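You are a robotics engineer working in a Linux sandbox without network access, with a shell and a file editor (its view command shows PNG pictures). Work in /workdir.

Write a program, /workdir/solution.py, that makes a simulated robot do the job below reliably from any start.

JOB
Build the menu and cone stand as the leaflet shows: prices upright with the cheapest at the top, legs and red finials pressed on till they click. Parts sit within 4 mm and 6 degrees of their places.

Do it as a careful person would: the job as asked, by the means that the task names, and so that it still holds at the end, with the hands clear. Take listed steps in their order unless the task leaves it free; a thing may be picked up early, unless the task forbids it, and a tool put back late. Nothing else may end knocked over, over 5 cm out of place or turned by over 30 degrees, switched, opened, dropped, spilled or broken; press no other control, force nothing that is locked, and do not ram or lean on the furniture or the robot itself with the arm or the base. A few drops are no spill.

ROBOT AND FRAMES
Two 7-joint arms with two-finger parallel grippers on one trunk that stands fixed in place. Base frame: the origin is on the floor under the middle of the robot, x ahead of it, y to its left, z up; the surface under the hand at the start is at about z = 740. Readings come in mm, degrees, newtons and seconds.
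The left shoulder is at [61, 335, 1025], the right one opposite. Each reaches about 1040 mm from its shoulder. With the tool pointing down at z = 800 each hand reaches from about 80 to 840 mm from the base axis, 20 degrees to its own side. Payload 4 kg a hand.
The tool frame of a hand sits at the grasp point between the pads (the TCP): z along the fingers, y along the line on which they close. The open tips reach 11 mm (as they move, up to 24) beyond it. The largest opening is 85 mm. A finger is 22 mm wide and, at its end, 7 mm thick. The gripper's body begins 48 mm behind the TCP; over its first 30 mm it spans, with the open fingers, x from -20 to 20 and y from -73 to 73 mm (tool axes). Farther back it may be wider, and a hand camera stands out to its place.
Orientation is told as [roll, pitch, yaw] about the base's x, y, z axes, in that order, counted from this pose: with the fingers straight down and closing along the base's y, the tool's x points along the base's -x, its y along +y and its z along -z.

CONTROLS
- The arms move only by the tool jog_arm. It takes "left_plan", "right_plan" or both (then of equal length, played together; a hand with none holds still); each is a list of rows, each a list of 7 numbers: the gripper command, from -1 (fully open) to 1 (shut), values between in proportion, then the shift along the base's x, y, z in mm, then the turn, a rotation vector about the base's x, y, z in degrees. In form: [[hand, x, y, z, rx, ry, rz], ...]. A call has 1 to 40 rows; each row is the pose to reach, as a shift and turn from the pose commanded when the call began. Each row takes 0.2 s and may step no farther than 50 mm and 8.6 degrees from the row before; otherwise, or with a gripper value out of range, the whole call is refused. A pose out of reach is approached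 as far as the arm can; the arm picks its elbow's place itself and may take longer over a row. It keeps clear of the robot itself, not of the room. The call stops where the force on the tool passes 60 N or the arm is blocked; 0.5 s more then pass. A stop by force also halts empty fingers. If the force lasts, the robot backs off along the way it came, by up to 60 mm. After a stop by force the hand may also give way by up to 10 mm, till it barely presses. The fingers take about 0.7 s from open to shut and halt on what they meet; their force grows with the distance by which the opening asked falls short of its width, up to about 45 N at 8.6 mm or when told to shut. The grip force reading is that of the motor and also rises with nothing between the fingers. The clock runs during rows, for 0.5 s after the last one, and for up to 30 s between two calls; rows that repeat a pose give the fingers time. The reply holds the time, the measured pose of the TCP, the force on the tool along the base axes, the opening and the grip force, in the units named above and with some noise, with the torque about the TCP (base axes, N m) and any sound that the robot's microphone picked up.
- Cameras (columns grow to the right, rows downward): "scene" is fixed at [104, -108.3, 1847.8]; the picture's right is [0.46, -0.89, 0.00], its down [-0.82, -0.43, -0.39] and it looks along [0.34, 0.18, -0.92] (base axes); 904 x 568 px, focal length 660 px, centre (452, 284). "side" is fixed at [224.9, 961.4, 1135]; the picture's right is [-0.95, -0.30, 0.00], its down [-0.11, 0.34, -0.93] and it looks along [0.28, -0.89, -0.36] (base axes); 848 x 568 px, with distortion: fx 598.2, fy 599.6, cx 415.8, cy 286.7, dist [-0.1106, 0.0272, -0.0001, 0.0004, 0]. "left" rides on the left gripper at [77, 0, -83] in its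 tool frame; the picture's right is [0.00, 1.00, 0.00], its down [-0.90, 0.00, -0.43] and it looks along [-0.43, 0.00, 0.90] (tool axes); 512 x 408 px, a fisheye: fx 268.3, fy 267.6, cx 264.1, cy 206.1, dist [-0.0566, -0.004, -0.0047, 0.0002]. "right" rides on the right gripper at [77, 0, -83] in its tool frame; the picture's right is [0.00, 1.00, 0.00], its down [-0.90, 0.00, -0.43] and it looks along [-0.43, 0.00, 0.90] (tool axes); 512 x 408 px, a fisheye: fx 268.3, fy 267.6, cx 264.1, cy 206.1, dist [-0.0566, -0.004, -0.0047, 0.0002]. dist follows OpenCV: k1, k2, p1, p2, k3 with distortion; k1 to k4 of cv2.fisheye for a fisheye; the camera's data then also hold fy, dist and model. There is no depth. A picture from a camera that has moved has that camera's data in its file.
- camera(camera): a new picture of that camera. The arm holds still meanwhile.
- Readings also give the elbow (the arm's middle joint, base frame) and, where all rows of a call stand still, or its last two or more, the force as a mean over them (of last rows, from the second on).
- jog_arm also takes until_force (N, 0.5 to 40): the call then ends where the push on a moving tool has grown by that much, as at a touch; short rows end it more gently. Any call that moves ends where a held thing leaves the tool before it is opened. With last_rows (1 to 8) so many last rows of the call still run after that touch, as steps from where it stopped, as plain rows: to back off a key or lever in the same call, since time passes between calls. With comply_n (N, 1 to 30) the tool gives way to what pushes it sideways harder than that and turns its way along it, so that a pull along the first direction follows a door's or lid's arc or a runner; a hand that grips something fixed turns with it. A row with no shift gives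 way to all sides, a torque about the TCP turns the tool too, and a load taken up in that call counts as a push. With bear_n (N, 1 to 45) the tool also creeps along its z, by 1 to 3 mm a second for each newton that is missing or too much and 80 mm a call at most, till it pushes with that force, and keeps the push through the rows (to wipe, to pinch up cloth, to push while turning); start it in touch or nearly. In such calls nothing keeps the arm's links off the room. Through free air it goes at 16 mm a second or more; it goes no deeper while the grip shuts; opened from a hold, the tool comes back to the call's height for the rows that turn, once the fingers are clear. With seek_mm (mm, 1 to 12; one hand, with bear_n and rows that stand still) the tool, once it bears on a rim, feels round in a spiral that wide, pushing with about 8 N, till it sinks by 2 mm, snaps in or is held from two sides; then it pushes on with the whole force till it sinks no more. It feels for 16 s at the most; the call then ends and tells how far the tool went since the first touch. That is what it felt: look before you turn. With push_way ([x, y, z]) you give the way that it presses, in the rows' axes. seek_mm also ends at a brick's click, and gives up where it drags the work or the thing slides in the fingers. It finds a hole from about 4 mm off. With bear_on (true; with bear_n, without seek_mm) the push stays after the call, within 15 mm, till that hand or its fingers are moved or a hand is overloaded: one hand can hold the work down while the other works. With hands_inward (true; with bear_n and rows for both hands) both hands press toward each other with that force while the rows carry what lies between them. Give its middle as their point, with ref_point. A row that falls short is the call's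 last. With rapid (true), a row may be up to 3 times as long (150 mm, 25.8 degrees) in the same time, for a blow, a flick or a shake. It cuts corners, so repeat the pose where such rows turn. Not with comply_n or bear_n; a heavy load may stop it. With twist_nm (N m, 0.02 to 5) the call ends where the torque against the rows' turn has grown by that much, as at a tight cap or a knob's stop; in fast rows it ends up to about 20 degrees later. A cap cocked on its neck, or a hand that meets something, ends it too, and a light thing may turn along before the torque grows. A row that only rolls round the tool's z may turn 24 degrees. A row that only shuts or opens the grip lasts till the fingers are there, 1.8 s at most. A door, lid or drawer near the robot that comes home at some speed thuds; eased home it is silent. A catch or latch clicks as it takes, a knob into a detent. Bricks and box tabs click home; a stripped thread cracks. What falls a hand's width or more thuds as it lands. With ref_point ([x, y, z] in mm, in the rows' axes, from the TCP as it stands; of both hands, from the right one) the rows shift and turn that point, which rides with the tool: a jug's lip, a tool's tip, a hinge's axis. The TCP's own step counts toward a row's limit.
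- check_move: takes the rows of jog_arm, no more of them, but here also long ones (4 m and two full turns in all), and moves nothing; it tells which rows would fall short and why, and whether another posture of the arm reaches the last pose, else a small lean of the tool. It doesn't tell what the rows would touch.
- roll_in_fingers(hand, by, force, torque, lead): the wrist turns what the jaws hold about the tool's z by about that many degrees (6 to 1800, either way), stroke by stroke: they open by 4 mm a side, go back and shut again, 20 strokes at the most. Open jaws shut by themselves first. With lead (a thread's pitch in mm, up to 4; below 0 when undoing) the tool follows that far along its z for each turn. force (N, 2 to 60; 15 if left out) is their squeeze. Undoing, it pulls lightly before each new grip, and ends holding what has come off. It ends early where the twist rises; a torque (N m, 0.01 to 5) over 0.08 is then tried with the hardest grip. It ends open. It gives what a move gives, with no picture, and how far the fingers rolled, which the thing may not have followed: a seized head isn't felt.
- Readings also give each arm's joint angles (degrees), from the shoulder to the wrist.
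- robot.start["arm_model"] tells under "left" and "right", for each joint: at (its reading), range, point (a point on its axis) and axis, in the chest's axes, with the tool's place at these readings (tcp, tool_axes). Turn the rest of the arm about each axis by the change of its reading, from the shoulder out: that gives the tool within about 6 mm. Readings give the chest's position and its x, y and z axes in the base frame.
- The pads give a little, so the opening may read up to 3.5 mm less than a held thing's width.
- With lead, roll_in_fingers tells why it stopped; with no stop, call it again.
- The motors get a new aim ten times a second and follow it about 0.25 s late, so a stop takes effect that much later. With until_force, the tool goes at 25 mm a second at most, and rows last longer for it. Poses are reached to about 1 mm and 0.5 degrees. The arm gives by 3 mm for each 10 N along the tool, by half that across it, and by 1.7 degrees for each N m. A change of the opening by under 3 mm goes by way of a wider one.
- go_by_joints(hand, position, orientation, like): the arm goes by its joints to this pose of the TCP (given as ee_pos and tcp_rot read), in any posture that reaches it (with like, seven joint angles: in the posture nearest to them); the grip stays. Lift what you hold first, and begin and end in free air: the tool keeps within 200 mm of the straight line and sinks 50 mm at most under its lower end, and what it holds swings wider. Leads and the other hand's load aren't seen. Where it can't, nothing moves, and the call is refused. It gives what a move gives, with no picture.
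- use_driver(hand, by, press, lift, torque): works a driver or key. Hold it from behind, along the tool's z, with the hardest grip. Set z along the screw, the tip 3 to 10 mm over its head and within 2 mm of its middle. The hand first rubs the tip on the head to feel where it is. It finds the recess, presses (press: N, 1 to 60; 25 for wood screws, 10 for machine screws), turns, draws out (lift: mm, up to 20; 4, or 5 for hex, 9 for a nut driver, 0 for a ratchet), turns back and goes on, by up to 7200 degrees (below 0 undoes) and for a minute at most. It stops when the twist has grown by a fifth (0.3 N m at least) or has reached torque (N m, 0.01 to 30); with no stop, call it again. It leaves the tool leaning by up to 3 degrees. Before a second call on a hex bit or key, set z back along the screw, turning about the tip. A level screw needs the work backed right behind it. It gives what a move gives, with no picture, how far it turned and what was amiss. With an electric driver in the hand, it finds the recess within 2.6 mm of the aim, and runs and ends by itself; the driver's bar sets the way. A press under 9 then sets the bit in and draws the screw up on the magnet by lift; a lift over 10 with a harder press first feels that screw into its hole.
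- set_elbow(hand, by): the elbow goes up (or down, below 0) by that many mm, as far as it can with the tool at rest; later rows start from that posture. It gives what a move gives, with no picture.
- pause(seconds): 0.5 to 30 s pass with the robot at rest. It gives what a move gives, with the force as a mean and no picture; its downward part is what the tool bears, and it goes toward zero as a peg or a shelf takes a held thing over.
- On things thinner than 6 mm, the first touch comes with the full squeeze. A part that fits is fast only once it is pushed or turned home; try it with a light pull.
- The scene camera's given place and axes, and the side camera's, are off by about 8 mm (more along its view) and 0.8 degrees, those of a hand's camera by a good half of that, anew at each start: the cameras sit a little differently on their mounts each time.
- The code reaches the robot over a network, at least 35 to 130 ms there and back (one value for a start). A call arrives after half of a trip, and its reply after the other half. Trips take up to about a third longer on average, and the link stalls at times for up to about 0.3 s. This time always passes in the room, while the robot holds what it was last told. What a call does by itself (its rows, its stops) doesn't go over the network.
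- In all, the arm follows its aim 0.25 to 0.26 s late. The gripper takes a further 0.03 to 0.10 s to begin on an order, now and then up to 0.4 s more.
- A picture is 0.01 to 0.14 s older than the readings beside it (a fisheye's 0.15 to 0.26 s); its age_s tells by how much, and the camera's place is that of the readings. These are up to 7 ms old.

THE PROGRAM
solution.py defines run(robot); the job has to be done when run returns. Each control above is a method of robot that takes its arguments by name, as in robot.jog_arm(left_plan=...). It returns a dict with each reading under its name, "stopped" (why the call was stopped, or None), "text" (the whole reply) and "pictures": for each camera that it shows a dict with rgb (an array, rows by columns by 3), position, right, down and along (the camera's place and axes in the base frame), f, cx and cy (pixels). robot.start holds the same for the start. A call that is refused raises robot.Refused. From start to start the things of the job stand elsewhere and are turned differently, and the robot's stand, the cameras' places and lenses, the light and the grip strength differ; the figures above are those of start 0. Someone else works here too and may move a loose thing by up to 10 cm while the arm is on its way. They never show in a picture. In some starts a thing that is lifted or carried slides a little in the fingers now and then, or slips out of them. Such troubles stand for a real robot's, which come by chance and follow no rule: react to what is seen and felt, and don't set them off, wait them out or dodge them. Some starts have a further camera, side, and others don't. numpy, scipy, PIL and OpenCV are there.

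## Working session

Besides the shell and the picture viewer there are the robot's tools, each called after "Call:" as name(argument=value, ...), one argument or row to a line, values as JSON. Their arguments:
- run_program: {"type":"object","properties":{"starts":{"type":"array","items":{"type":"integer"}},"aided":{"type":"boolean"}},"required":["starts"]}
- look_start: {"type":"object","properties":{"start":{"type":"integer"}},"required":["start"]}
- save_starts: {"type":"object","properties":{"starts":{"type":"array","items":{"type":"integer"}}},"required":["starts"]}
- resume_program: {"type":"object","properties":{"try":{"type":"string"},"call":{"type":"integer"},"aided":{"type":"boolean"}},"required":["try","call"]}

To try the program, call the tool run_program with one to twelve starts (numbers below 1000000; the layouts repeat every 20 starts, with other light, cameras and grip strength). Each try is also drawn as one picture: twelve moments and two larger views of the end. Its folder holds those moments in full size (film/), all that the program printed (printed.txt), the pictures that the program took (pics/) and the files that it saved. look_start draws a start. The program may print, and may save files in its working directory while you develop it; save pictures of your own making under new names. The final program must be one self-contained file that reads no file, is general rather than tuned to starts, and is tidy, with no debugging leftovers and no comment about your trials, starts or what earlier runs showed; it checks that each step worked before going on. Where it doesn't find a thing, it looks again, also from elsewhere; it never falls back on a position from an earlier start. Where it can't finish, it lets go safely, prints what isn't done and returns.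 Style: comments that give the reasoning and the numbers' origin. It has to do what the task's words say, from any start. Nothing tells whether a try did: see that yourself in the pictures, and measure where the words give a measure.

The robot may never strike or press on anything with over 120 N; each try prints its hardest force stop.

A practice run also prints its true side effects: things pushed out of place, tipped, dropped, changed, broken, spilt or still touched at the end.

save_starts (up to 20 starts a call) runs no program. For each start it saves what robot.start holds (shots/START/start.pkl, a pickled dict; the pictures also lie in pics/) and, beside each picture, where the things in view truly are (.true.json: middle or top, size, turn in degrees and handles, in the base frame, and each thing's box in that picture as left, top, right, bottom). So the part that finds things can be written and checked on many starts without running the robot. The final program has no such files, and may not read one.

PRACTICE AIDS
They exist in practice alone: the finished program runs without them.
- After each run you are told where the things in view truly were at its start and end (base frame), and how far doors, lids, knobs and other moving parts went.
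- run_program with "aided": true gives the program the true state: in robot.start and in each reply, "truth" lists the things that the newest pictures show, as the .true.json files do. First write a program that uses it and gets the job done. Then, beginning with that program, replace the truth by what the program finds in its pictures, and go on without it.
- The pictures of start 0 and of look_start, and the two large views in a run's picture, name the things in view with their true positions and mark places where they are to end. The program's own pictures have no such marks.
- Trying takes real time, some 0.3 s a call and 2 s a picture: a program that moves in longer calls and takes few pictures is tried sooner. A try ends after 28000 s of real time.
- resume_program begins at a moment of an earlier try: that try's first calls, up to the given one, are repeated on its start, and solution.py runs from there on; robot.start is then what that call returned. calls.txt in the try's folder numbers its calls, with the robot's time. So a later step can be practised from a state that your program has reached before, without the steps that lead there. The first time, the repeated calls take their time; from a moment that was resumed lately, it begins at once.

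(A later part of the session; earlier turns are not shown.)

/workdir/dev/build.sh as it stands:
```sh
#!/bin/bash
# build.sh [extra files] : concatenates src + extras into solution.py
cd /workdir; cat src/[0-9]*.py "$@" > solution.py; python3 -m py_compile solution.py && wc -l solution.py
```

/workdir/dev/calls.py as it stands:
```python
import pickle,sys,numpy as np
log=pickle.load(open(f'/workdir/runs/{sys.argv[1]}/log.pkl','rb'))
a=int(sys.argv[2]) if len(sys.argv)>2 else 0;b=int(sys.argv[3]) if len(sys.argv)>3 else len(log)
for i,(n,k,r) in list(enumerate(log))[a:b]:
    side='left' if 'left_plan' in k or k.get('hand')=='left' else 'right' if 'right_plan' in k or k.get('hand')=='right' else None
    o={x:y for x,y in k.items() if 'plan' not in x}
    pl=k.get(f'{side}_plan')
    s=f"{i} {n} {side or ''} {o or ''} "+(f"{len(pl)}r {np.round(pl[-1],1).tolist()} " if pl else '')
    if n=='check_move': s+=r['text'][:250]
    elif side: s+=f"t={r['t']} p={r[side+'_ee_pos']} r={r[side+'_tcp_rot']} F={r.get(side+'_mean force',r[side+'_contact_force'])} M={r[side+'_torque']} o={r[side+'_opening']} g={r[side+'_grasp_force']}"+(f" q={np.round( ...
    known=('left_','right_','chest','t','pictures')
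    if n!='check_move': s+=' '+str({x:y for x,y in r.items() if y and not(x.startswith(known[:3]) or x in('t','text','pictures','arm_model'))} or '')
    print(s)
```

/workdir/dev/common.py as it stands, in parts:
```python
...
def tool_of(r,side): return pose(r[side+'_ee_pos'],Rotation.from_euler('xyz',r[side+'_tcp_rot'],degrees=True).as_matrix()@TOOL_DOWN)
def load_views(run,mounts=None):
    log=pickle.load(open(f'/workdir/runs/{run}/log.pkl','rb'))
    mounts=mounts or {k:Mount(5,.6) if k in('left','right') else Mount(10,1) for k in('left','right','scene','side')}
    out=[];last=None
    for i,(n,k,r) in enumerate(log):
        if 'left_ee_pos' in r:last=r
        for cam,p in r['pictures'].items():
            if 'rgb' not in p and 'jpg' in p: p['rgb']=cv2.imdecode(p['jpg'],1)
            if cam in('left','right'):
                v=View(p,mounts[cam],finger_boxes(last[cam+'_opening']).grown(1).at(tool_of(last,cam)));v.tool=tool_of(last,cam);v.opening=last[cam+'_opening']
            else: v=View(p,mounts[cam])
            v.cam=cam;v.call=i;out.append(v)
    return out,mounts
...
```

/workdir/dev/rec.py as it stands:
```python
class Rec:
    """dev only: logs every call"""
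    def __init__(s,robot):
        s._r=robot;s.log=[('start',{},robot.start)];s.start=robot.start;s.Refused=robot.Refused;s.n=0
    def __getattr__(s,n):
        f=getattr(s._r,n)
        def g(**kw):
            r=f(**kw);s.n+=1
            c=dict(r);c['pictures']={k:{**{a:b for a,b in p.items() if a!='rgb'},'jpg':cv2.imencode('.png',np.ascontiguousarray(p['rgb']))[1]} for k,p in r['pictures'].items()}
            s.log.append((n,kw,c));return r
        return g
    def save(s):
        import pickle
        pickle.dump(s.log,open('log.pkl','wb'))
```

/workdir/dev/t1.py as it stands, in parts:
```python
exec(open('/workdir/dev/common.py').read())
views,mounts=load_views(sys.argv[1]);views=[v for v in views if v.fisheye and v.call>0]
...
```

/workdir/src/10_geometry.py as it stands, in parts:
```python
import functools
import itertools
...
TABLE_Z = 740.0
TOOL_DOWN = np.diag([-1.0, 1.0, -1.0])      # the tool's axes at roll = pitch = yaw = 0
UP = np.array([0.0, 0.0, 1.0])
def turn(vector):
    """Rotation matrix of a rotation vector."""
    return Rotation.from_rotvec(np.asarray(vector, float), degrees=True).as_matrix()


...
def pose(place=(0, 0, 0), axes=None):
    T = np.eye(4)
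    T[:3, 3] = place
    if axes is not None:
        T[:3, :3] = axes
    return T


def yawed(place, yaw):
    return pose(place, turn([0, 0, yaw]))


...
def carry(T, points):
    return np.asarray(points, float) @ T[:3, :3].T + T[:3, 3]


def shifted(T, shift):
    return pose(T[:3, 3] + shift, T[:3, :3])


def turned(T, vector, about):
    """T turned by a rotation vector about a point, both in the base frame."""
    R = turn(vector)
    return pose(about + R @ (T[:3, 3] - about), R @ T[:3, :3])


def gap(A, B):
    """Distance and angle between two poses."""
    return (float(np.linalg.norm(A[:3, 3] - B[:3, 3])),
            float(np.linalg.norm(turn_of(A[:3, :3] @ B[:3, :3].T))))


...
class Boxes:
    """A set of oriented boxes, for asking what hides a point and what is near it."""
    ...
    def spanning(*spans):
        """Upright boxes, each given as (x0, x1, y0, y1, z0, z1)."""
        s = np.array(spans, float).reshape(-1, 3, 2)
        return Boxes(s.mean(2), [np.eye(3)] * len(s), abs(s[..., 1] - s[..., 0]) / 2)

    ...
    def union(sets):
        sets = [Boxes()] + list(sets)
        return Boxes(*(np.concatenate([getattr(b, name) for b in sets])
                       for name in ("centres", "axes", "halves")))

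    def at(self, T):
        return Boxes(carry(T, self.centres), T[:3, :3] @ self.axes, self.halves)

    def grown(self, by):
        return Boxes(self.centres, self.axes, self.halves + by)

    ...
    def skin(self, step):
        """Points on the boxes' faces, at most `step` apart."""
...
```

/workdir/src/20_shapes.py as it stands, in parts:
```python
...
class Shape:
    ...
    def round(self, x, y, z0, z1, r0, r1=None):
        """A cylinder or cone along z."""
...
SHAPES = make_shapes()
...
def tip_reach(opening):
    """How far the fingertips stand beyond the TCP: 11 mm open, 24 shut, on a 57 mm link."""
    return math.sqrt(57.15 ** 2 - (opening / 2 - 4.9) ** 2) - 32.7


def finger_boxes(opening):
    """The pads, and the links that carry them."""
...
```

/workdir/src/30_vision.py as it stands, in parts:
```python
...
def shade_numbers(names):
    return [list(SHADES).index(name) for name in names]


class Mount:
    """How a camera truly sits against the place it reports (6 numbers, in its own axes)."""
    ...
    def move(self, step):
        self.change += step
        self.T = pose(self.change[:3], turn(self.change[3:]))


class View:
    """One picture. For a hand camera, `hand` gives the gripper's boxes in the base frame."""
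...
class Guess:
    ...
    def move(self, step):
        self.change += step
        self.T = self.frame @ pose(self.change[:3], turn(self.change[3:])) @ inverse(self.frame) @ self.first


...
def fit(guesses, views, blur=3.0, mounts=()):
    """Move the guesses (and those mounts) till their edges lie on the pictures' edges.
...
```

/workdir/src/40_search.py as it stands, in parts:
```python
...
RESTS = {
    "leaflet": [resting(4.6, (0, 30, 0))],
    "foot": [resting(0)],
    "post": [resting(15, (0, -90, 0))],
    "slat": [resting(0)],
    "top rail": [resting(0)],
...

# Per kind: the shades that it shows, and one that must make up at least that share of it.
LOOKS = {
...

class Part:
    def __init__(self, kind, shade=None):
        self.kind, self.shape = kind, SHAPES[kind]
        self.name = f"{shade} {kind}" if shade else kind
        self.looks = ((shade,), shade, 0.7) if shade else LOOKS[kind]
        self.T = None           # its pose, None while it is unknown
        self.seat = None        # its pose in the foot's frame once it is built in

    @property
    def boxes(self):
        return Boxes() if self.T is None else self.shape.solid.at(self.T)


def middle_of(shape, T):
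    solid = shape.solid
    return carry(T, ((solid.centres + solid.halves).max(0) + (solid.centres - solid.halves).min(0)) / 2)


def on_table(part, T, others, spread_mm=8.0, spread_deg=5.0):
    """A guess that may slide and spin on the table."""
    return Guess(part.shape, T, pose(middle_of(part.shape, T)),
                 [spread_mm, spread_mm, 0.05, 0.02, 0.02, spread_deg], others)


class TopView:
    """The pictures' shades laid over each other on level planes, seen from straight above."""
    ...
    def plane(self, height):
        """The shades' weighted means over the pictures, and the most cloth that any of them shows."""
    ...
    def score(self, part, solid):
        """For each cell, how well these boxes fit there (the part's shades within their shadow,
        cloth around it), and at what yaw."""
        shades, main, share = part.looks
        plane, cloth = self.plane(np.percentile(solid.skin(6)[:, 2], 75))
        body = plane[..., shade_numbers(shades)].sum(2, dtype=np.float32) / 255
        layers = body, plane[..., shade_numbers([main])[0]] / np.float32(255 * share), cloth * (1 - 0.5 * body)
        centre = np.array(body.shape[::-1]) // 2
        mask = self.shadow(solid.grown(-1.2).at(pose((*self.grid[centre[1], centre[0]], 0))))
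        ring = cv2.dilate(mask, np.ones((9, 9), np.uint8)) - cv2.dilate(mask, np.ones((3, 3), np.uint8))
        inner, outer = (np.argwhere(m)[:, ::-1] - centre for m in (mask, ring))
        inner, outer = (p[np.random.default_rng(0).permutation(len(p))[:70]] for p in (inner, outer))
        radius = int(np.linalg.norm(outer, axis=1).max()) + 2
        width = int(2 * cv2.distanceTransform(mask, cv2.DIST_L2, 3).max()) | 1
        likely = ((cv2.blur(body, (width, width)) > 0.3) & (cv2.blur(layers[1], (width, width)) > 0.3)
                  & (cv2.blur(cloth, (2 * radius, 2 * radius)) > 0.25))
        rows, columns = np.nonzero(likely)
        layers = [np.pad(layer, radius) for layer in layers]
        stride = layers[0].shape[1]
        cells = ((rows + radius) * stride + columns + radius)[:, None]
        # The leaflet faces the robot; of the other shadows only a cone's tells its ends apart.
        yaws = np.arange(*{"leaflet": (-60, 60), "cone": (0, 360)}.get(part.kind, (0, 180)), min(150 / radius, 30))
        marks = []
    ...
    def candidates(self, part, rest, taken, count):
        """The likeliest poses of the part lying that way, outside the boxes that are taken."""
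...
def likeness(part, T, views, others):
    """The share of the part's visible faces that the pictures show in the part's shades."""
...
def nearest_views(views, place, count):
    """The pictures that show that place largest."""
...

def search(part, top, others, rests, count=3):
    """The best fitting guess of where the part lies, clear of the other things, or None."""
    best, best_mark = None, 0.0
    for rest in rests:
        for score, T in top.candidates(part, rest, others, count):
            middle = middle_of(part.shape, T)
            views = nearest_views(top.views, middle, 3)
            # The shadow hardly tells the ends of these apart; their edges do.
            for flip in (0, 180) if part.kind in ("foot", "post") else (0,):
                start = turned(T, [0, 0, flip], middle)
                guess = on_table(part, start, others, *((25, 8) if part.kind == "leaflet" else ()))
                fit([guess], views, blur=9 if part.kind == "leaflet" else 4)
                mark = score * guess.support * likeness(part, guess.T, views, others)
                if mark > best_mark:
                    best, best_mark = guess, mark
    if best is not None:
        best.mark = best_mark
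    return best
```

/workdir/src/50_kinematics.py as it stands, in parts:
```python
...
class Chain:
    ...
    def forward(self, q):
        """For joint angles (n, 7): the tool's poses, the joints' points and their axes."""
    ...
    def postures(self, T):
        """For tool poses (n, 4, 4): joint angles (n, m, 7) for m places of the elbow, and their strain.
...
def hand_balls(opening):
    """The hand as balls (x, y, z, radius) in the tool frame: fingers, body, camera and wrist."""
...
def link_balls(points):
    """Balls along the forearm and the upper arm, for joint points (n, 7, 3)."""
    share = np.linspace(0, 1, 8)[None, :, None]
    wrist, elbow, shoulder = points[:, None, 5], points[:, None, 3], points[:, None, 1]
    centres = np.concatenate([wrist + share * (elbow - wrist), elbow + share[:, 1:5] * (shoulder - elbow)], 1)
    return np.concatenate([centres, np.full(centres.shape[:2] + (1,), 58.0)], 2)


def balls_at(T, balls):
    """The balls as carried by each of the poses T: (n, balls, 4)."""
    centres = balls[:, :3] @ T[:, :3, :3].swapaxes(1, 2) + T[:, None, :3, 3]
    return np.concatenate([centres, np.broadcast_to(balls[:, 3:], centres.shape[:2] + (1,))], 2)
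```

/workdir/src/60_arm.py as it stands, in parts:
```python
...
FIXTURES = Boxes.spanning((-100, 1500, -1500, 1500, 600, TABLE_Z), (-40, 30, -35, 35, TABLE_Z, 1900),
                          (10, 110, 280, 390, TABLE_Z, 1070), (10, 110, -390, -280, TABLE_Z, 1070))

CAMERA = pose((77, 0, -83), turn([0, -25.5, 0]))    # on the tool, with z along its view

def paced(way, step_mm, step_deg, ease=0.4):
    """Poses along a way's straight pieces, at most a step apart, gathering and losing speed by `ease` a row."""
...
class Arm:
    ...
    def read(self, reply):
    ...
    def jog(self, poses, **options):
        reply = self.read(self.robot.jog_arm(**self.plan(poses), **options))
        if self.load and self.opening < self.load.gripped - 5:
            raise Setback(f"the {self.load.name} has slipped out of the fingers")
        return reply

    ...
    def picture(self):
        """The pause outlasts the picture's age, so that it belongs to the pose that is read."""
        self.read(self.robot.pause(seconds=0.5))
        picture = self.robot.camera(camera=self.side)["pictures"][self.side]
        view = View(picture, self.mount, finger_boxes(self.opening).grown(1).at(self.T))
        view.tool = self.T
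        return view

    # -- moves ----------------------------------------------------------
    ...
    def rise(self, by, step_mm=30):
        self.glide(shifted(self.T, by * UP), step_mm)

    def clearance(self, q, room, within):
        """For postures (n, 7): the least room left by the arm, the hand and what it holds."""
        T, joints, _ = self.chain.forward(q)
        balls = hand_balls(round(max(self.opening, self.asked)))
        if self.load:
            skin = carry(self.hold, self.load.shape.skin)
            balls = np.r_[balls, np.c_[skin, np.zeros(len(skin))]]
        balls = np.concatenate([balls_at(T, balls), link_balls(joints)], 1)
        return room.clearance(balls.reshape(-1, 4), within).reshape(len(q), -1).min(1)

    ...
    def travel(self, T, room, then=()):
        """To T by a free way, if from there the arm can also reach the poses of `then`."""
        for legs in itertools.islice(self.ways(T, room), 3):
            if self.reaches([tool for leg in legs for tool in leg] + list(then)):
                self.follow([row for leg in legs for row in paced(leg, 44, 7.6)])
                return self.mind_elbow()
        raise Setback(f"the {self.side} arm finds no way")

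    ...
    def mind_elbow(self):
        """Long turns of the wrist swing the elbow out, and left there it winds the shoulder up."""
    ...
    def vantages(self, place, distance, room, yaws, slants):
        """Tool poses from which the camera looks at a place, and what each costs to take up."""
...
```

```bash
cd /workdir; python3 - <<'E'
p='src/40_search.py';s=open(p).read()
a=s.index('# Per kind: the shades');b=s.index('class Part:')
s=s[:a]+'''# Per kind: the shades that it shows, and those that must make up at least that share of it.
LOOKS = {
    "leaflet": (["white"], ["white"], 0.6),
    "foot": (["brown"], ["brown"], 0.9),
    "post": (["beech", "brown"], ["beech"], 0.55),
    "top rail": (["brown", "blue"], ["blue"], 0.2),
    "cone rail": (["beech"], ["beech"], 0.7),
    "trough": (["white"], ["white"], 0.7),
    "leg": (["beech"], ["beech"], 0.7),
    "finial": (["red"], ["red"], 0.5),
    "cone": (["beech", "red", "white", "pink"], ["red", "pink"], 0.1),
}


'''+s[b:]
s=s.replace("((shade,), shade, 0.7) if shade","([shade], [shade], 0.7) if shade")
s=s.replace("plane[..., shade_numbers([main])[0]] / np.float32(255 * share)","main / share")
s=s.replace('''        body = plane[..., shade_numbers(shades)].sum(2, dtype=np.float32) / 255
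''','''        body, main = (plane[..., shade_numbers(names)].sum(2, dtype=np.float32) / 255 for names in (shades, main))
''')
s=s.replace("np.percentile(solid.skin(6)[:, 2], 75)","np.percentile(solid.skin(6)[:, 2], 62)")
s=s.replace("(cv2.blur(layers[1], (width, width)) > 0.3)","(cv2.blur(layers[1], (radius, radius)) > 0.03)")
a=s.index('def search(')
s=s[:a]+'''def search(part, top, others, rests):
    """The pose that fits the part best, clear of the other things, and a mark for it (0..1)."""
    best, best_mark = None, 0.0
    for score, T in sorted((c for rest in rests for c in top.candidates(part, rest, others, 6)), key=lambda c: -c[0]):
        if score * 0.8 < best_mark:
            break
        middle = middle_of(part.shape, T)
        views = nearest_views(top.views, middle, 3)
        # The shadow hardly tells the ends of these apart; their edges do.
        for flip in (0, 180) if part.kind in ("foot", "post") else (0,):
            rough = part.kind == "leaflet"
            guess = on_table(part, turned(T, [0, 0, flip], middle), others, *((25, 8) if rough else ()))
            fit([guess], views, blur=9 if rough else 4)
            mark = score * guess.support * likeness(part, guess.T, views, others)
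            if mark > best_mark:
                best, best_mark = guess.T, mark
    return best, best_mark


'''
s=s.replace('''        self.seat = None        # its pose in the foot's frame once it is built in
''','''        self.seat = None        # its pose in the foot's frame while it is built in
        self.gripped = None     # the opening at which the fingers hold it
''')
open(p,'w').write(s)
p='src/60_arm.py';s=open(p).read()
s=s.replace('''        view = View(picture, self.mount, finger_boxes(self.opening).grown(1).at(self.T))
        view.tool = self.T
        return view
''','''        # The camera is placed by the tool's reading, which the moves go by as well.
        picture = {**picture, "position": (self.T @ CAMERA)[:3, 3]}
        return View(picture, self.mount, finger_boxes(self.opening).grown(1).at(self.T))
''')
s=s.replace("CAMERA = pose((77, 0, -83)","CAMERA = pose((77, 0, -82.5)")
s=s.replace('''    def clearance(self, q, room, within):''','''    def align(self, T, points, tolerance):
        """Bring the tool to T so that these points of its frame err by little, seen from above.

        The joints stick, so a small move comes out up to 1 mm wrong; repeating it adds up the aim.
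        """
        for _ in range(6):
            self.jog(paced([self.T, T], 20, 4) + [T])
            error = np.linalg.norm((carry(self.T, points) - carry(T, points))[:, :2], axis=1).max()
            if error < tolerance:
                break
            tolerance *= 1.15
        return error

    def lower(self, by, force):
        """Straight down until the push grows by that force; returns whether it did."""
        reply = self.jog(paced([self.T, shifted(self.T, -by * UP)], 5 if by > 40 else 2.5, 4), until_force=force)
        return bool(reply["stopped"])

    def clearance(self, q, room, within):''')
open(p,'w').write(s)
p='src/10_geometry.py';s=open(p).read()
s=s.replace("import functools","import collections\nimport functools")
open(p,'w').write(s)
E
cat > src/70_grasps.py <<'E'
# ======================================================================
# Choosing an arm and a grasp
# ======================================================================

Grasp = collections.namedtuple("Grasp", "tool width cost")      # tool: its pose in the part's frame
Move = collections.namedtuple("Move", "cost arm grasp start end")

X, Y, Z = np.eye(3)
HOVER = 90.0        # height over a grasp from which the camera looks before the fingers come near


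def straddle(contact, face, closing, width, depth, lean, cost=0.0):
    """The pads on `contact`, come in over `face`, their lowest corner `depth` beyond the contact.

    The hand leans about the closing line; a positive lean brings its camera over the fingers.
    """
    along = -turn(lean * closing) @ face
    axes = np.c_[np.cross(closing, along), closing, along]
    cos, sin = math.cos(math.radians(lean)), abs(math.sin(math.radians(lean)))
    # A leaning pad (22 mm wide) takes the part nearer to its lower side.
    aside = 4 * min(1, abs(lean) / 45)
    from_tip = min(18, (depth - (11 - aside) * sin) / cos)
    on_pad = np.array([-aside * np.sign(lean), 0, tip_reach(width) - from_tip])
    return Grasp(pose(np.array(contact, float) - axes @ on_pad, axes), width, cost)


@functools.lru_cache(None)
def grasps_of(kind):
    """Grasps up to the part's symmetry. Fingertips stay 2.5 mm or more above what the part stands on."""
    leans = range(-40, 56, 8)

    def long_part(height, width, depth, places, end):
        # With these faces and closing lines the camera is on the part's -x side. From about
        # 12 degrees of lean it sees the end there, if that is no more than 85 mm from the pads.
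        return [straddle((x, 0, height), Z, Y, width, depth, lean,
                         (x / 60) ** 2 + ((lean - 20) / 45) ** 2 + max(0, end + x - 80 - lean) / 12)
                for x in places for lean in leans]

    if kind == "slat":
        found = long_part(13, 12, 10, range(-54, 37, 9), 96)
    elif kind == "top rail":
        found = long_part(44, 10.4, 16, range(-50, 21, 10), 112)
    elif kind == "cone rail":
        found = long_part(9, 56, 6.5, (-45, -34, -23, 0), 120)
    elif kind == "trough":
        found = long_part(13, 48, 3, (-30, -15, 0), 90)
    elif kind == "post":
        found = []
        for face in (X, Y, -X, -Y):
            closing = np.cross(face, Z)
            found += [straddle((0, 0, z), face, closing, 30, 12.5, lean, ((lean - 45) / 25) ** 2 + (z - 135) / 40)
                      for z in (135, 150, 163) for lean in range(25, 71, 5)]
            found += [straddle((0, 0, 162), Z, closing, 30, 10, lean, 0.3 + ((lean - 20) / 30) ** 2)
                      for lean in (-20, -10, 0, 10, 20)]
    elif kind == "leg":
        found = [straddle((0, 0, 36), Z, Y, 24, 12, lean, ((lean - 5) / 30) ** 2) for lean in leans]
    elif kind == "finial":
        found = [straddle((0, 0, 12.5), Z, Y, 25.6, 10, lean, ((lean - 5) / 30) ** 2) for lean in leans]
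    else:
        found = [straddle((0, 0, 96), -X, Y, 54, 10, lean, ((lean - 50) / 30) ** 2) for lean in range(15, 76, 6)]
    body = hand_balls(85)
    body = body[body[:, 3] > 10]
    return [g for g in found if SHAPES[kind].solid.clearance(balls_at(g.tool[None], body)[0], 9).min() > 4]


def likenesses(kind, T):
    """The poses that cannot be told from T."""
    count = {"post": 1, "leg": 24, "finial": 24, "cone": 24}.get(kind, 2)
    return np.array([T @ yawed((0, 0, 0), yaw) for yaw in np.arange(count) * 360 / count])


def spread_for(width):
    """The opening for coming down over a part: 7 mm to spare a side."""
    return round(min(85, width + 14))


def efforts(arm, poses, grasps, rise, room, keep=None):
    """What it costs that arm to come straight down, from `rise` above, to each grasp of each pose.

    Returns an array (poses, grasps); infinite where the joints or the room forbid it.
    """
    tools = (poses[:, None] @ np.array([g.tool for g in grasps])[None]).reshape(-1, 4, 4)
    cost = np.full(len(tools), np.inf)
    open_ones = np.flatnonzero((tools[:, 2, 2] < -0.17) & np.tile(True if keep is None else keep, (
        len(tools) if keep is None else len(poses))))
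    if len(open_ones):
        raised = tools[open_ones] + pose(rise * UP) - np.eye(4)
        (low, low_strain), (high, high_strain) = arm.chain.postures(tools[open_ones]), arm.chain.postures(raised)
        strain = np.where(abs(high - low)[..., 4:].max(2) < 70, (low_strain + high_strain) / 2, np.inf)
        cost[open_ones] = strain.min(1)
        q = low[np.arange(len(low)), strain.argmin(1)][np.isfinite(cost[open_ones])]
        open_ones = np.flatnonzero(np.isfinite(cost))
    if len(open_ones):
        hand = hand_balls(spread_for(grasps[0].width)).copy()
        hand[hand[:, 3] > 10, 3] += 3       # the body's shape is less well known than the fingers'
        balls = np.concatenate([balls_at(tools[open_ones], hand), link_balls(arm.chain.forward(q)[1])], 1)
        # The fingertips are meant to come close to what lies below, so the room at the sides
        # is judged a little higher up.
        below, beside = (room.clearance((balls + [0, 0, up, 0]).reshape(-1, 4), 10).reshape(len(q), -1).min(1)
                         for up in (0, 8))
        cost[open_ones] += np.where((below > 0.8) & (beside > 2.5), (np.clip(9 - beside, 0, None) / 4) ** 2, np.inf)
    return cost.reshape(len(poses), len(grasps))


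def best_move(arms, kind, start, end, rise, start_room, end_room):
    """The easiest way to carry a part from one pose to another in one grasp, or None."""
    grasps = grasps_of(kind)
    starts, ends = likenesses(kind, start), likenesses(kind, end)
    moves = []
    for arm in arms:
        taking = efforts(arm, starts, grasps, HOVER, start_room)
        setting = efforts(arm, ends, grasps, rise, end_room, np.isfinite(taking.min(0)))
        total = taking.min(0) + setting.min(0) + [g.cost for g in grasps]
        i = total.argmin()
        if np.isfinite(total[i]):
            moves.append(Move(total[i], arm, grasps[i], starts[taking[:, i].argmin()], ends[setting[:, i].argmin()]))
    return min(moves, key=lambda move: move.cost, default=None)


E
cat > src/80_bench.py <<'E'
# ======================================================================
# Keeping track of what lies where
# ======================================================================

SLAT_SHADES = ("pink", "brown", "purple", "orange", "yellow", "white")     # dearest first


class Bench:
    def __init__(self, robot):
        self.robot = robot
        self.arms = [Arm(robot, side) for side in ("left", "right")]
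        # Big and telling things come first, as what is found is ruled out for the rest.
        self.parts = [Part(kind) for kind in ("foot", "leaflet", "top rail", "cone rail", "post", "post", "trough",
                                              "cone", "cone", "cone")]
        self.parts += [Part("slat", shade) for shade in SLAT_SHADES]
        self.parts += [Part(kind) for kind in ("leg", "leg", "finial", "finial")]
        self.foot = self.parts[0]
        self.table = None       # the cloth's outline

    def things(self, *without):
        return Boxes.union(part.boxes for part in self.parts if part not in without)

    def room(self, arm, *without):
        """All that the arm and its load have to keep clear of."""
        unknown = [] if self.parts[1].T is not None else [Boxes.spanning((250, 1300, -900, 900, 700, 1010))]
        return Boxes.union([FIXTURES, self.things(arm.load, *without), *unknown]
                           + [other.boxes for other in self.arms if other is not arm])

    def park(self, arm):
        """High up and out to its own side, where the other arm never needs to go."""
        outward = 1 if arm.side == "left" else -1
        T = pose((330, 520 * outward, 1080), turn([0, 0, 180 + 35 * outward]) @ TOOL_DOWN)
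        if gap(arm.T, T)[0] > 20:
            arm.travel(T, self.room(arm))

    def clear_for(self, arm):
        for other in self.arms:
            if other is not arm:
                self.park(other)

    def survey(self):
        """Six pictures a hand from 440 mm, at wrist turns far enough apart to calibrate its camera."""
        for arm in self.arms:
            arm.rise(max(0, 1075 - arm.T[2, 3]))
            arm.mind_elbow()
        views = []
        for arm, outward in zip(self.arms[::-1], (-1, 1)):
            self.clear_for(arm)
            for x, y, yaw, slant in ((500, 330, -70, -10), (380, 330, -110, 0), (660, 380, 180, 0),
                                     (680, 100, 180, 10), (380, 80, 120, 0), (560, 40, 80, -10)):
                tools, _ = arm.vantages(np.array([x, y * outward, TABLE_Z]), 440, self.room(arm),
                                        [yaw * outward], [slant])
                try:
                    arm.travel(tools[0], self.room(arm))
                except Setback:
                    continue
                views.append(arm.picture())
        self.take_stock(views)

    def take_stock(self, views):
        top = TopView(views)
        mounts = [arm.mount for arm in self.arms]
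        for part in self.parts:
            self.find(part, top, RESTS[part.kind][:1])
            if part is self.foot and part.T is not None:    # a first calibration helps with the rest
                self.refit([part], views, 5, mounts)
        self.refit([part for part in self.parts if part.T is not None and part.kind != "leaflet"], views, 2.5, mounts)
        cloth = cv2.morphologyEx(np.uint8(top.plane(0)[0][..., 0] > 128), cv2.MORPH_OPEN, np.ones((5, 5), np.uint8))
        self.table = cv2.convexHull(np.float32(top.grid[cloth > 0]))

    def find(self, part, top, rests):
        T, mark = search(part, top, self.things(part), rests)
        part.T = T if mark > 0.1 else None

    def refit(self, parts, views, blur, mounts=()):
        guesses = [on_table(part, part.T, self.things(part)) for part in parts]
        fit(guesses, views, blur, mounts)
        for part, guess in zip(parts, guesses):
            part.T = guess.T
        return guesses


E
python3 - <<'E'
p='/workdir/dev/common.py';s=open(p).read()
s=s.replace("v=View(p,mounts[cam],finger_boxes","p={**p,'position':(tool_of(last,cam)@CAMERA)[:3,3]};v=View(p,mounts[cam],finger_boxes")
s+='''
class Fake:
    def __init__(s,st): s.start=st
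def stock(run,cache=True):
    f=f'/workdir/dev/cache_{run}.pkl'
    log=pickle.load(open(f'/workdir/runs/{run}/log.pkl','rb'))
    b=Bench(Fake(log[0][2]))
    if cache and os.path.exists(f):
        Ts,ms,b.table=pickle.load(open(f,'rb'))
        for p,T in zip(b.parts,Ts):p.T=T
        for a,m in zip(b.arms,ms):a.mount.move(m)
        return b
    views,_=load_views(run,{**{a.side:a.mount for a in b.arms},'scene':Mount(10,1),'side':Mount(10,1)})
    b.take_stock([v for v in views if v.fisheye and v.call>0][:12])
    pickle.dump(([p.T for p in b.parts],[a.mount.change for a in b.arms],b.table),open(f,'wb'))
    return b
'''
open(p,'w').write(s)
E
cat > dev/x_survey.py <<'E'
def run(robot):
    robot=Rec(robot)
    try:
        Bench.take_stock=lambda s,v:print(len(v))
        Bench(robot).survey()
    finally:
        robot.save()
E
dev/build.sh dev/rec.py dev/x_survey.py; (for i in $(seq 12); do sleep 15; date; ps aux --sort=-%cpu | head -4 | cut -c1-150; free -m | sed -n 2p; done > /tmp/mon.txt 2>&1 &)
```

```text
1374 solution.py
```

Call:
run_program(
  starts=[3,4,6,9,12,15,16,2],
)

```text
start 3: the program ran to its end; ended at 65 s after 55 calls; force stops 0; side effects: none; picture: runs/007_start3/film.png
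truly, at the start (base frame, mm): menu stand foot middle [513.0, -9.0, 763.0], turned -93.0 degrees; grooved post middle [579.0, -370.0, 755.0], turned 108.0 degrees; grooved post middle [469.0, -301.0, 755.0], turned 102.0 degrees; white price slat middle [439.0, 362.0, 751.0], turned -83.0 degrees; yellow price slat middle [601.0, 314.0, 751.0], turned -91.0 degrees; orange price slat middle [297.0, 405.0, 751.0], turned 88.0 degrees; purple price slat middle [491.0, 313.0, 751.0], turned 90.0 degrees; brown price slat middle [336.0, 325.0, 751.0], turned -89.0 degrees; pink price slat middle [559.0, 346.0, 751.0], turned -90.0 degrees; top rail middle [468.0, 168.0, 768.0], turned -2.0 degrees; steel drip trough middle [380.0, -338.0, 748.0], turned -96.0 degrees; cone rail middle [759.0, -177.0, 747.0], turned -95.0 degrees; card cone middle [348.0, 75.0, 755.0], turned -90.0 degrees; card cone middle [348.0, -17.0, 755.0], turned -90.0 degrees; card cone middle [348.0, -109.0, 755.0], turned -90.0 degrees; red finial middle [288.0, -340.0, 752.0], turned -64.0 degrees
truly, at the end (base frame, mm): menu stand foot middle [513.0, -9.0, 763.0], turned -93.0 degrees; grooved post middle [579.0, -370.0, 755.0], turned 108.0 degrees; grooved post middle [469.0, -301.0, 755.0], turned 102.0 degrees; white price slat middle [439.0, 362.0, 751.0], turned -83.0 degrees; yellow price slat middle [601.0, 314.0, 751.0], turned -91.0 degrees; orange price slat middle [297.0, 405.0, 751.0], turned 88.0 degrees; purple price slat middle [491.0, 313.0, 751.0], turned 90.0 degrees; brown price slat middle [336.0, 325.0, 751.0], turned -89.0 degrees; pink price slat middle [559.0, 346.0, 751.0], turned -90.0 degrees; top rail middle [468.0, 168.0, 768.0], turned -2.0 degrees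; steel drip trough middle [380.0, -338.0, 748.0], turned -96.0 degrees; cone rail middle [759.0, -177.0, 747.0], turned -95.0 degrees; card cone middle [348.0, 75.0, 755.0], turned -90.0 degrees; card cone middle [348.0, -17.0, 755.0], turned -90.0 degrees; card cone middle [348.0, -109.0, 755.0], turned -90.0 degrees; red finial middle [288.0, -340.0, 752.0], turned -64.0 degrees
12

start 4: the program ran to its end; ended at 67 s after 54 calls; force stops 0; side effects: none; picture: runs/007_start4/film.png
truly, at the start (base frame, mm): menu stand foot middle [544.0, -66.0, 763.0], turned -81.0 degrees; grooved post middle [607.0, -386.0, 755.0], turned 110.0 degrees; grooved post middle [464.0, -359.0, 755.0], turned 80.0 degrees; white price slat middle [621.0, 283.0, 751.0], turned 85.0 degrees; yellow price slat middle [560.0, 253.0, 751.0], turned -92.0 degrees; orange price slat middle [324.0, 262.0, 751.0], turned -81.0 degrees; purple price slat middle [486.0, 265.0, 751.0], turned -90.0 degrees; brown price slat middle [423.0, 334.0, 751.0], turned 89.0 degrees; pink price slat middle [527.0, 277.0, 751.0], turned -89.0 degrees; top rail middle [409.0, 123.0, 768.0], turned -4.0 degrees; steel drip trough middle [377.0, -349.0, 748.0], turned -92.0 degrees; cone rail middle [802.0, -375.0, 747.0], turned -63.0 degrees; card cone middle [348.0, 25.0, 755.0], turned -90.0 degrees; card cone middle [349.0, -67.0, 755.0], turned -90.0 degrees; card cone middle [349.0, -159.0, 755.0], turned -90.0 degrees; red finial middle [296.0, -443.0, 752.0], turned 5.0 degrees
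truly, at the end (base frame, mm): menu stand foot middle [544.0, -66.0, 763.0], turned -81.0 degrees; grooved post middle [607.0, -386.0, 755.0], turned 110.0 degrees; grooved post middle [464.0, -359.0, 755.0], turned 80.0 degrees; white price slat middle [621.0, 283.0, 751.0], turned 85.0 degrees; yellow price slat middle [560.0, 253.0, 751.0], turned -92.0 degrees; orange price slat middle [324.0, 262.0, 751.0], turned -81.0 degrees; purple price slat middle [486.0, 265.0, 751.0], turned -90.0 degrees; brown price slat middle [423.0, 334.0, 751.0], turned 89.0 degrees; pink price slat middle [527.0, 277.0, 751.0], turned -89.0 degrees; top rail middle [409.0, 123.0, 768.0], turned -4.0 degrees; steel drip trough middle [377.0, -349.0, 748.0], turned -92.0 degrees; cone rail middle [802.0, -375.0, 747.0], turned -63.0 degrees; card cone middle [348.0, 25.0, 755.0], turned -90.0 degrees; card cone middle [349.0, -67.0, 755.0], turned -90.0 degrees; card cone middle [349.0, -159.0, 755.0], turned -90.0 degrees; red finial middle [296.0, -443.0, 752.0], turned 5.0 degrees
12

start 6: the program ran to its end; ended at 65 s after 54 calls; force stops 0; side effects: none; picture: runs/007_start6/film.png
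truly, at the start (base frame, mm): menu stand foot middle [481.0, -37.0, 763.0], turned -94.0 degrees; grooved post middle [529.0, -354.0, 755.0], turned 95.0 degrees; grooved post middle [434.0, -329.0, 755.0], turned 71.0 degrees; white price slat middle [376.0, 345.0, 751.0], turned -85.0 degrees; yellow price slat middle [424.0, 168.0, 751.0], turned 169.0 degrees; orange price slat middle [284.0, 408.0, 751.0], turned 96.0 degrees; purple price slat middle [427.0, 339.0, 751.0], turned 82.0 degrees; brown price slat middle [333.0, 310.0, 751.0], turned -91.0 degrees; pink price slat middle [495.0, 319.0, 751.0], turned -89.0 degrees; top rail middle [587.0, 272.0, 768.0], turned -94.0 degrees; steel drip trough middle [324.0, -354.0, 748.0], turned -88.0 degrees; cone rail middle [687.0, -353.0, 747.0], turned -116.0 degrees; card cone middle [298.0, 75.0, 755.0], turned -90.0 degrees; card cone middle [298.0, -17.0, 755.0], turned -90.0 degrees; card cone middle [298.0, -109.0, 755.0], turned -90.0 degrees; red finial middle [264.0, -361.0, 752.0], turned -82.0 degrees
truly, at the end (base frame, mm): menu stand foot middle [481.0, -37.0, 763.0], turned -94.0 degrees; grooved post middle [529.0, -354.0, 755.0], turned 95.0 degrees; grooved post middle [434.0, -329.0, 755.0], turned 71.0 degrees; white price slat middle [376.0, 345.0, 751.0], turned -85.0 degrees; yellow price slat middle [424.0, 168.0, 751.0], turned 169.0 degrees; orange price slat middle [284.0, 408.0, 751.0], turned 96.0 degrees; purple price slat middle [427.0, 339.0, 751.0], turned 82.0 degrees; brown price slat middle [333.0, 310.0, 751.0], turned -91.0 degrees; pink price slat middle [495.0, 319.0, 751.0], turned -89.0 degrees; top rail middle [587.0, 272.0, 768.0], turned -94.0 degrees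; steel drip trough middle [324.0, -354.0, 748.0], turned -88.0 degrees; cone rail middle [687.0, -353.0, 747.0], turned -116.0 degrees; card cone middle [298.0, 75.0, 755.0], turned -90.0 degrees; card cone middle [298.0, -17.0, 755.0], turned -90.0 degrees; card cone middle [298.0, -109.0, 755.0], turned -90.0 degrees; red finial middle [264.0, -361.0, 752.0], turned -82.0 degrees
12

start 9: the program ran to its end; ended at 68 s after 54 calls; force stops 0; side effects: none; picture: runs/007_start9/film.png
truly, at the start (base frame, mm): menu stand foot middle [542.0, -74.0, 763.0], turned -78.0 degrees; grooved post middle [548.0, -393.0, 755.0], turned 74.0 degrees; grooved post middle [451.0, -384.0, 755.0], turned 91.0 degrees; white price slat middle [440.0, 283.0, 751.0], turned -89.0 degrees; yellow price slat middle [557.0, 334.0, 751.0], turned 106.0 degrees; orange price slat middle [271.0, 330.0, 751.0], turned -81.0 degrees; purple price slat middle [483.0, 275.0, 751.0], turned -97.0 degrees; brown price slat middle [374.0, 316.0, 751.0], turned -108.0 degrees; pink price slat middle [634.0, 278.0, 751.0], turned 101.0 degrees; top rail middle [490.0, 109.0, 768.0], turned 2.0 degrees; steel drip trough middle [374.0, -389.0, 748.0], turned -98.0 degrees; cone rail middle [696.0, -417.0, 747.0], turned -63.0 degrees; card cone middle [348.0, 25.0, 755.0], turned -90.0 degrees; card cone middle [349.0, -67.0, 755.0], turned -90.0 degrees; card cone middle [349.0, -159.0, 755.0], turned -90.0 degrees; red finial middle [253.0, -462.0, 752.0], turned -69.0 degrees
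truly, at the end (base frame, mm): menu stand foot middle [542.0, -74.0, 763.0], turned -78.0 degrees; grooved post middle [548.0, -393.0, 755.0], turned 74.0 degrees; grooved post middle [451.0, -384.0, 755.0], turned 91.0 degrees; white price slat middle [440.0, 283.0, 751.0], turned -89.0 degrees; yellow price slat middle [557.0, 334.0, 751.0], turned 106.0 degrees; orange price slat middle [271.0, 330.0, 751.0], turned -81.0 degrees; purple price slat middle [483.0, 275.0, 751.0], turned -97.0 degrees; brown price slat middle [374.0, 316.0, 751.0], turned -108.0 degrees; pink price slat middle [634.0, 278.0, 751.0], turned 101.0 degrees; top rail middle [490.0, 109.0, 768.0], turned 2.0 degrees; steel drip trough middle [374.0, -389.0, 748.0], turned -98.0 degrees; cone rail middle [696.0, -417.0, 747.0], turned -63.0 degrees; card cone middle [348.0, 25.0, 755.0], turned -90.0 degrees; card cone middle [349.0, -67.0, 755.0], turned -90.0 degrees; card cone middle [349.0, -159.0, 755.0], turned -90.0 degrees; red finial middle [253.0, -462.0, 752.0], turned -69.0 degrees
12

start 12: the program ran to its end; ended at 78 s after 59 calls; force stops 0; side effects: none; picture: runs/007_start12/film.png
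truly, at the start (base frame, mm): menu stand foot middle [477.0, -83.0, 763.0], turned -91.0 degrees; grooved post middle [478.0, -363.0, 755.0], turned 90.0 degrees; grooved post middle [400.0, -353.0, 755.0], turned 94.0 degrees; white price slat middle [371.0, 284.0, 751.0], turned 112.0 degrees; yellow price slat middle [577.0, 353.0, 751.0], turned -83.0 degrees; orange price slat middle [285.0, 260.0, 751.0], turned -90.0 degrees; purple price slat middle [592.0, 56.0, 751.0], turned -87.0 degrees; brown price slat middle [242.0, 305.0, 751.0], turned 80.0 degrees; pink price slat middle [465.0, 388.0, 751.0], turned 78.0 degrees; top rail middle [435.0, 158.0, 768.0], turned 0.0 degrees; steel drip trough middle [315.0, -392.0, 748.0], turned -98.0 degrees; cone rail middle [719.0, -390.0, 747.0], turned 173.0 degrees; card cone middle [298.0, 25.0, 755.0], turned -90.0 degrees; card cone middle [299.0, -67.0, 755.0], turned -90.0 degrees; card cone middle [299.0, -159.0, 755.0], turned -90.0 degrees; red finial middle [209.0, -391.0, 752.0], turned -114.0 degrees
truly, at the end (base frame, mm): menu stand foot middle [477.0, -83.0, 763.0], turned -91.0 degrees; grooved post middle [478.0, -363.0, 755.0], turned 90.0 degrees; grooved post middle [400.0, -353.0, 755.0], turned 94.0 degrees; white price slat middle [371.0, 284.0, 751.0], turned 112.0 degrees; yellow price slat middle [577.0, 353.0, 751.0], turned -83.0 degrees; orange price slat middle [285.0, 260.0, 751.0], turned -90.0 degrees; purple price slat middle [592.0, 56.0, 751.0], turned -87.0 degrees; brown price slat middle [242.0, 305.0, 751.0], turned 80.0 degrees; pink price slat middle [465.0, 388.0, 751.0], turned 78.0 degrees; top rail middle [435.0, 158.0, 768.0], turned 0.0 degrees; steel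 drip trough middle [315.0, -392.0, 748.0], turned -98.0 degrees; cone rail middle [719.0, -390.0, 747.0], turned 173.0 degrees; card cone middle [298.0, 25.0, 755.0], turned -90.0 degrees; card cone middle [299.0, -67.0, 755.0], turned -90.0 degrees; card cone middle [299.0, -159.0, 755.0], turned -90.0 degrees; red finial middle [209.0, -391.0, 752.0], turned -114.0 degrees
12

start 15: the program ran to its end; ended at 66 s after 54 calls; force stops 0; side effects: none; picture: runs/007_start15/film.png
truly, at the start (base frame, mm): menu stand foot middle [503.0, -190.0, 763.0], turned -88.0 degrees; grooved post middle [508.0, -522.0, 755.0], turned 84.0 degrees; grooved post middle [412.0, -507.0, 755.0], turned 93.0 degrees; white price slat middle [379.0, 200.0, 751.0], turned -100.0 degrees; yellow price slat middle [547.0, 273.0, 751.0], turned 74.0 degrees; orange price slat middle [268.0, 154.0, 751.0], turned -86.0 degrees; purple price slat middle [438.0, 159.0, 751.0], turned -88.0 degrees; brown price slat middle [318.0, 158.0, 751.0], turned -91.0 degrees; pink price slat middle [471.0, 203.0, 751.0], turned -89.0 degrees; top rail middle [381.0, 13.0, 768.0], turned 1.0 degrees; steel drip trough middle [327.0, -426.0, 748.0], turned 86.0 degrees; cone rail middle [714.0, -459.0, 747.0], turned 76.0 degrees; card cone middle [299.0, -75.0, 755.0], turned -90.0 degrees; card cone middle [299.0, -167.0, 755.0], turned -90.0 degrees; card cone middle [299.0, -259.0, 755.0], turned -90.0 degrees; red finial middle [328.0, -549.0, 752.0], turned -178.0 degrees
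truly, at the end (base frame, mm): menu stand foot middle [503.0, -190.0, 763.0], turned -88.0 degrees; grooved post middle [508.0, -522.0, 755.0], turned 84.0 degrees; grooved post middle [412.0, -507.0, 755.0], turned 93.0 degrees; white price slat middle [379.0, 200.0, 751.0], turned -100.0 degrees; yellow price slat middle [547.0, 273.0, 751.0], turned 74.0 degrees; orange price slat middle [268.0, 154.0, 751.0], turned -86.0 degrees; purple price slat middle [438.0, 159.0, 751.0], turned -88.0 degrees; brown price slat middle [318.0, 158.0, 751.0], turned -91.0 degrees; pink price slat middle [471.0, 203.0, 751.0], turned -89.0 degrees; top rail middle [381.0, 13.0, 768.0], turned 1.0 degrees; steel drip trough middle [327.0, -426.0, 748.0], turned 86.0 degrees; cone rail middle [714.0, -459.0, 747.0], turned 76.0 degrees; card cone middle [299.0, -75.0, 755.0], turned -90.0 degrees; card cone middle [299.0, -167.0, 755.0], turned -90.0 degrees; card cone middle [299.0, -259.0, 755.0], turned -90.0 degrees; red finial middle [328.0, -549.0, 752.0], turned -178.0 degrees
12

start 16: the program ran to its end; ended at 69 s after 54 calls; force stops 0; side effects: none; picture: runs/007_start16/film.png
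truly, at the start (base frame, mm): menu stand foot middle [672.0, -118.0, 763.0], turned -83.0 degrees; grooved post middle [750.0, -446.0, 755.0], turned 92.0 degrees; grooved post middle [645.0, -460.0, 755.0], turned 113.0 degrees; white price slat middle [573.0, 197.0, 751.0], turned -91.0 degrees; yellow price slat middle [760.0, 321.0, 751.0], turned -105.0 degrees; orange price slat middle [470.0, 258.0, 751.0], turned -106.0 degrees; purple price slat middle [629.0, 186.0, 751.0], turned 103.0 degrees; brown price slat middle [533.0, 233.0, 751.0], turned -88.0 degrees; pink price slat middle [677.0, 210.0, 751.0], turned -90.0 degrees; top rail middle [650.0, 60.0, 768.0], turned 0.0 degrees; steel drip trough middle [509.0, -403.0, 748.0], turned -91.0 degrees; cone rail middle [836.0, -406.0, 747.0], turned -93.0 degrees; card cone middle [498.0, -25.0, 755.0], turned -90.0 degrees; card cone middle [499.0, -117.0, 755.0], turned -90.0 degrees; card cone middle [499.0, -209.0, 755.0], turned -90.0 degrees; red finial middle [439.0, -528.0, 752.0], turned -130.0 degrees
truly, at the end (base frame, mm): menu stand foot middle [672.0, -118.0, 763.0], turned -83.0 degrees; grooved post middle [750.0, -446.0, 755.0], turned 92.0 degrees; grooved post middle [645.0, -460.0, 755.0], turned 113.0 degrees; white price slat middle [573.0, 197.0, 751.0], turned -91.0 degrees; yellow price slat middle [760.0, 321.0, 751.0], turned -105.0 degrees; orange price slat middle [470.0, 258.0, 751.0], turned -106.0 degrees; purple price slat middle [629.0, 186.0, 751.0], turned 103.0 degrees; brown price slat middle [533.0, 233.0, 751.0], turned -88.0 degrees; pink price slat middle [677.0, 210.0, 751.0], turned -90.0 degrees; top rail middle [650.0, 60.0, 768.0], turned 0.0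 degrees; steel drip trough middle [509.0, -403.0, 748.0], turned -91.0 degrees; cone rail middle [836.0, -406.0, 747.0], turned -93.0 degrees; card cone middle [498.0, -25.0, 755.0], turned -90.0 degrees; card cone middle [499.0, -117.0, 755.0], turned -90.0 degrees; card cone middle [499.0, -209.0, 755.0], turned -90.0 degrees; red finial middle [439.0, -528.0, 752.0], turned -130.0 degrees
12

start 2: the program ran to its end; ended at 70 s after 55 calls; force stops 0; side effects: none; picture: runs/007_start2/film.png
truly, at the start (base frame, mm): menu stand foot middle [645.0, -74.0, 763.0], turned 87.0 degrees; grooved post middle [620.0, -403.0, 755.0], turned 92.0 degrees; grooved post middle [559.0, -391.0, 755.0], turned 85.0 degrees; white price slat middle [513.0, 257.0, 751.0], turned -90.0 degrees; yellow price slat middle [672.0, 292.0, 751.0], turned -87.0 degrees; orange price slat middle [439.0, 317.0, 751.0], turned 99.0 degrees; purple price slat middle [553.0, 298.0, 751.0], turned -95.0 degrees; brown price slat middle [483.0, 260.0, 751.0], turned -91.0 degrees; pink price slat middle [621.0, 267.0, 751.0], turned -88.0 degrees; top rail middle [559.0, 115.0, 768.0], turned -4.0 degrees; steel drip trough middle [473.0, -392.0, 748.0], turned -89.0 degrees; cone rail middle [786.0, -435.0, 747.0], turned 154.0 degrees; card cone middle [448.0, 25.0, 755.0], turned -90.0 degrees; card cone middle [449.0, -67.0, 755.0], turned -90.0 degrees; card cone middle [449.0, -159.0, 755.0], turned -90.0 degrees; red finial middle [409.0, -331.0, 752.0], turned 60.0 degrees
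truly, at the end (base frame, mm): menu stand foot middle [645.0, -74.0, 763.0], turned 87.0 degrees; grooved post middle [620.0, -403.0, 755.0], turned 92.0 degrees; grooved post middle [559.0, -391.0, 755.0], turned 85.0 degrees; white price slat middle [513.0, 257.0, 751.0], turned -90.0 degrees; yellow price slat middle [672.0, 292.0, 751.0], turned -87.0 degrees; orange price slat middle [439.0, 317.0, 751.0], turned 99.0 degrees; purple price slat middle [553.0, 298.0, 751.0], turned -95.0 degrees; brown price slat middle [483.0, 260.0, 751.0], turned -91.0 degrees; pink price slat middle [621.0, 267.0, 751.0], turned -88.0 degrees; top rail middle [559.0, 115.0, 768.0], turned -4.0 degrees; steel drip trough middle [473.0, -392.0, 748.0], turned -89.0 degrees; cone rail middle [786.0, -435.0, 747.0], turned 154.0 degrees; card cone middle [448.0, 25.0, 755.0], turned -90.0 degrees; card cone middle [449.0, -67.0, 755.0], turned -90.0 degrees; card cone middle [449.0, -159.0, 755.0], turned -90.0 degrees; red finial middle [409.0, -331.0, 752.0], turned 60.0 degrees
12
```

```bash
sed -n 19,24p /tmp/mon.txt; cd /workdir; python3 dev/calls.py 007_start2 | grep -A0 -B1 elbow | cut -c1-250
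```

```text
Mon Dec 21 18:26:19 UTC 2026
USER       PID %CPU %MEM    VSZ   RSS TTY      STAT START   TIME COMMAND
root         1  0.4  0.3  67164 13028 ?        S<Ll 17:35   0:14 /process_api --firecracker-init --addr 0.0.0.0:2024 --max-ws-buffer-size 32768 --bloc
agent     2055  0.0  0.0   5896  2664 ?        S    18:25   0:00 bash /dev/fd/3
Mem:            3987         211        3877          13          44        3775
1 jog_arm left  4r [-1.0, 0.0, 0.0, 67.6, 0.0, 0.0, 0.0] t=1.5 p=[495.3, 225.2, 1074.9] r=[0.0, -0.1, 0.0] F=[0.4, 0.1, 0.0] M=[0.01, 0.04, 0.01] o=84.9 g=0.1 {"left joints allow a turn about the tool's z of": [60.0, -340.0]}
2 set_elbow left {'hand': 'left', 'by': 46.235209446838326} t=3.6 p=[495.2, 225.3, 1074.5] r=[0.0, 0.0, 0.1] F=[0.3, -0.7, 0.2] M=[0.02, -0.01, -0.01] o=84.9 g=0.0 
```

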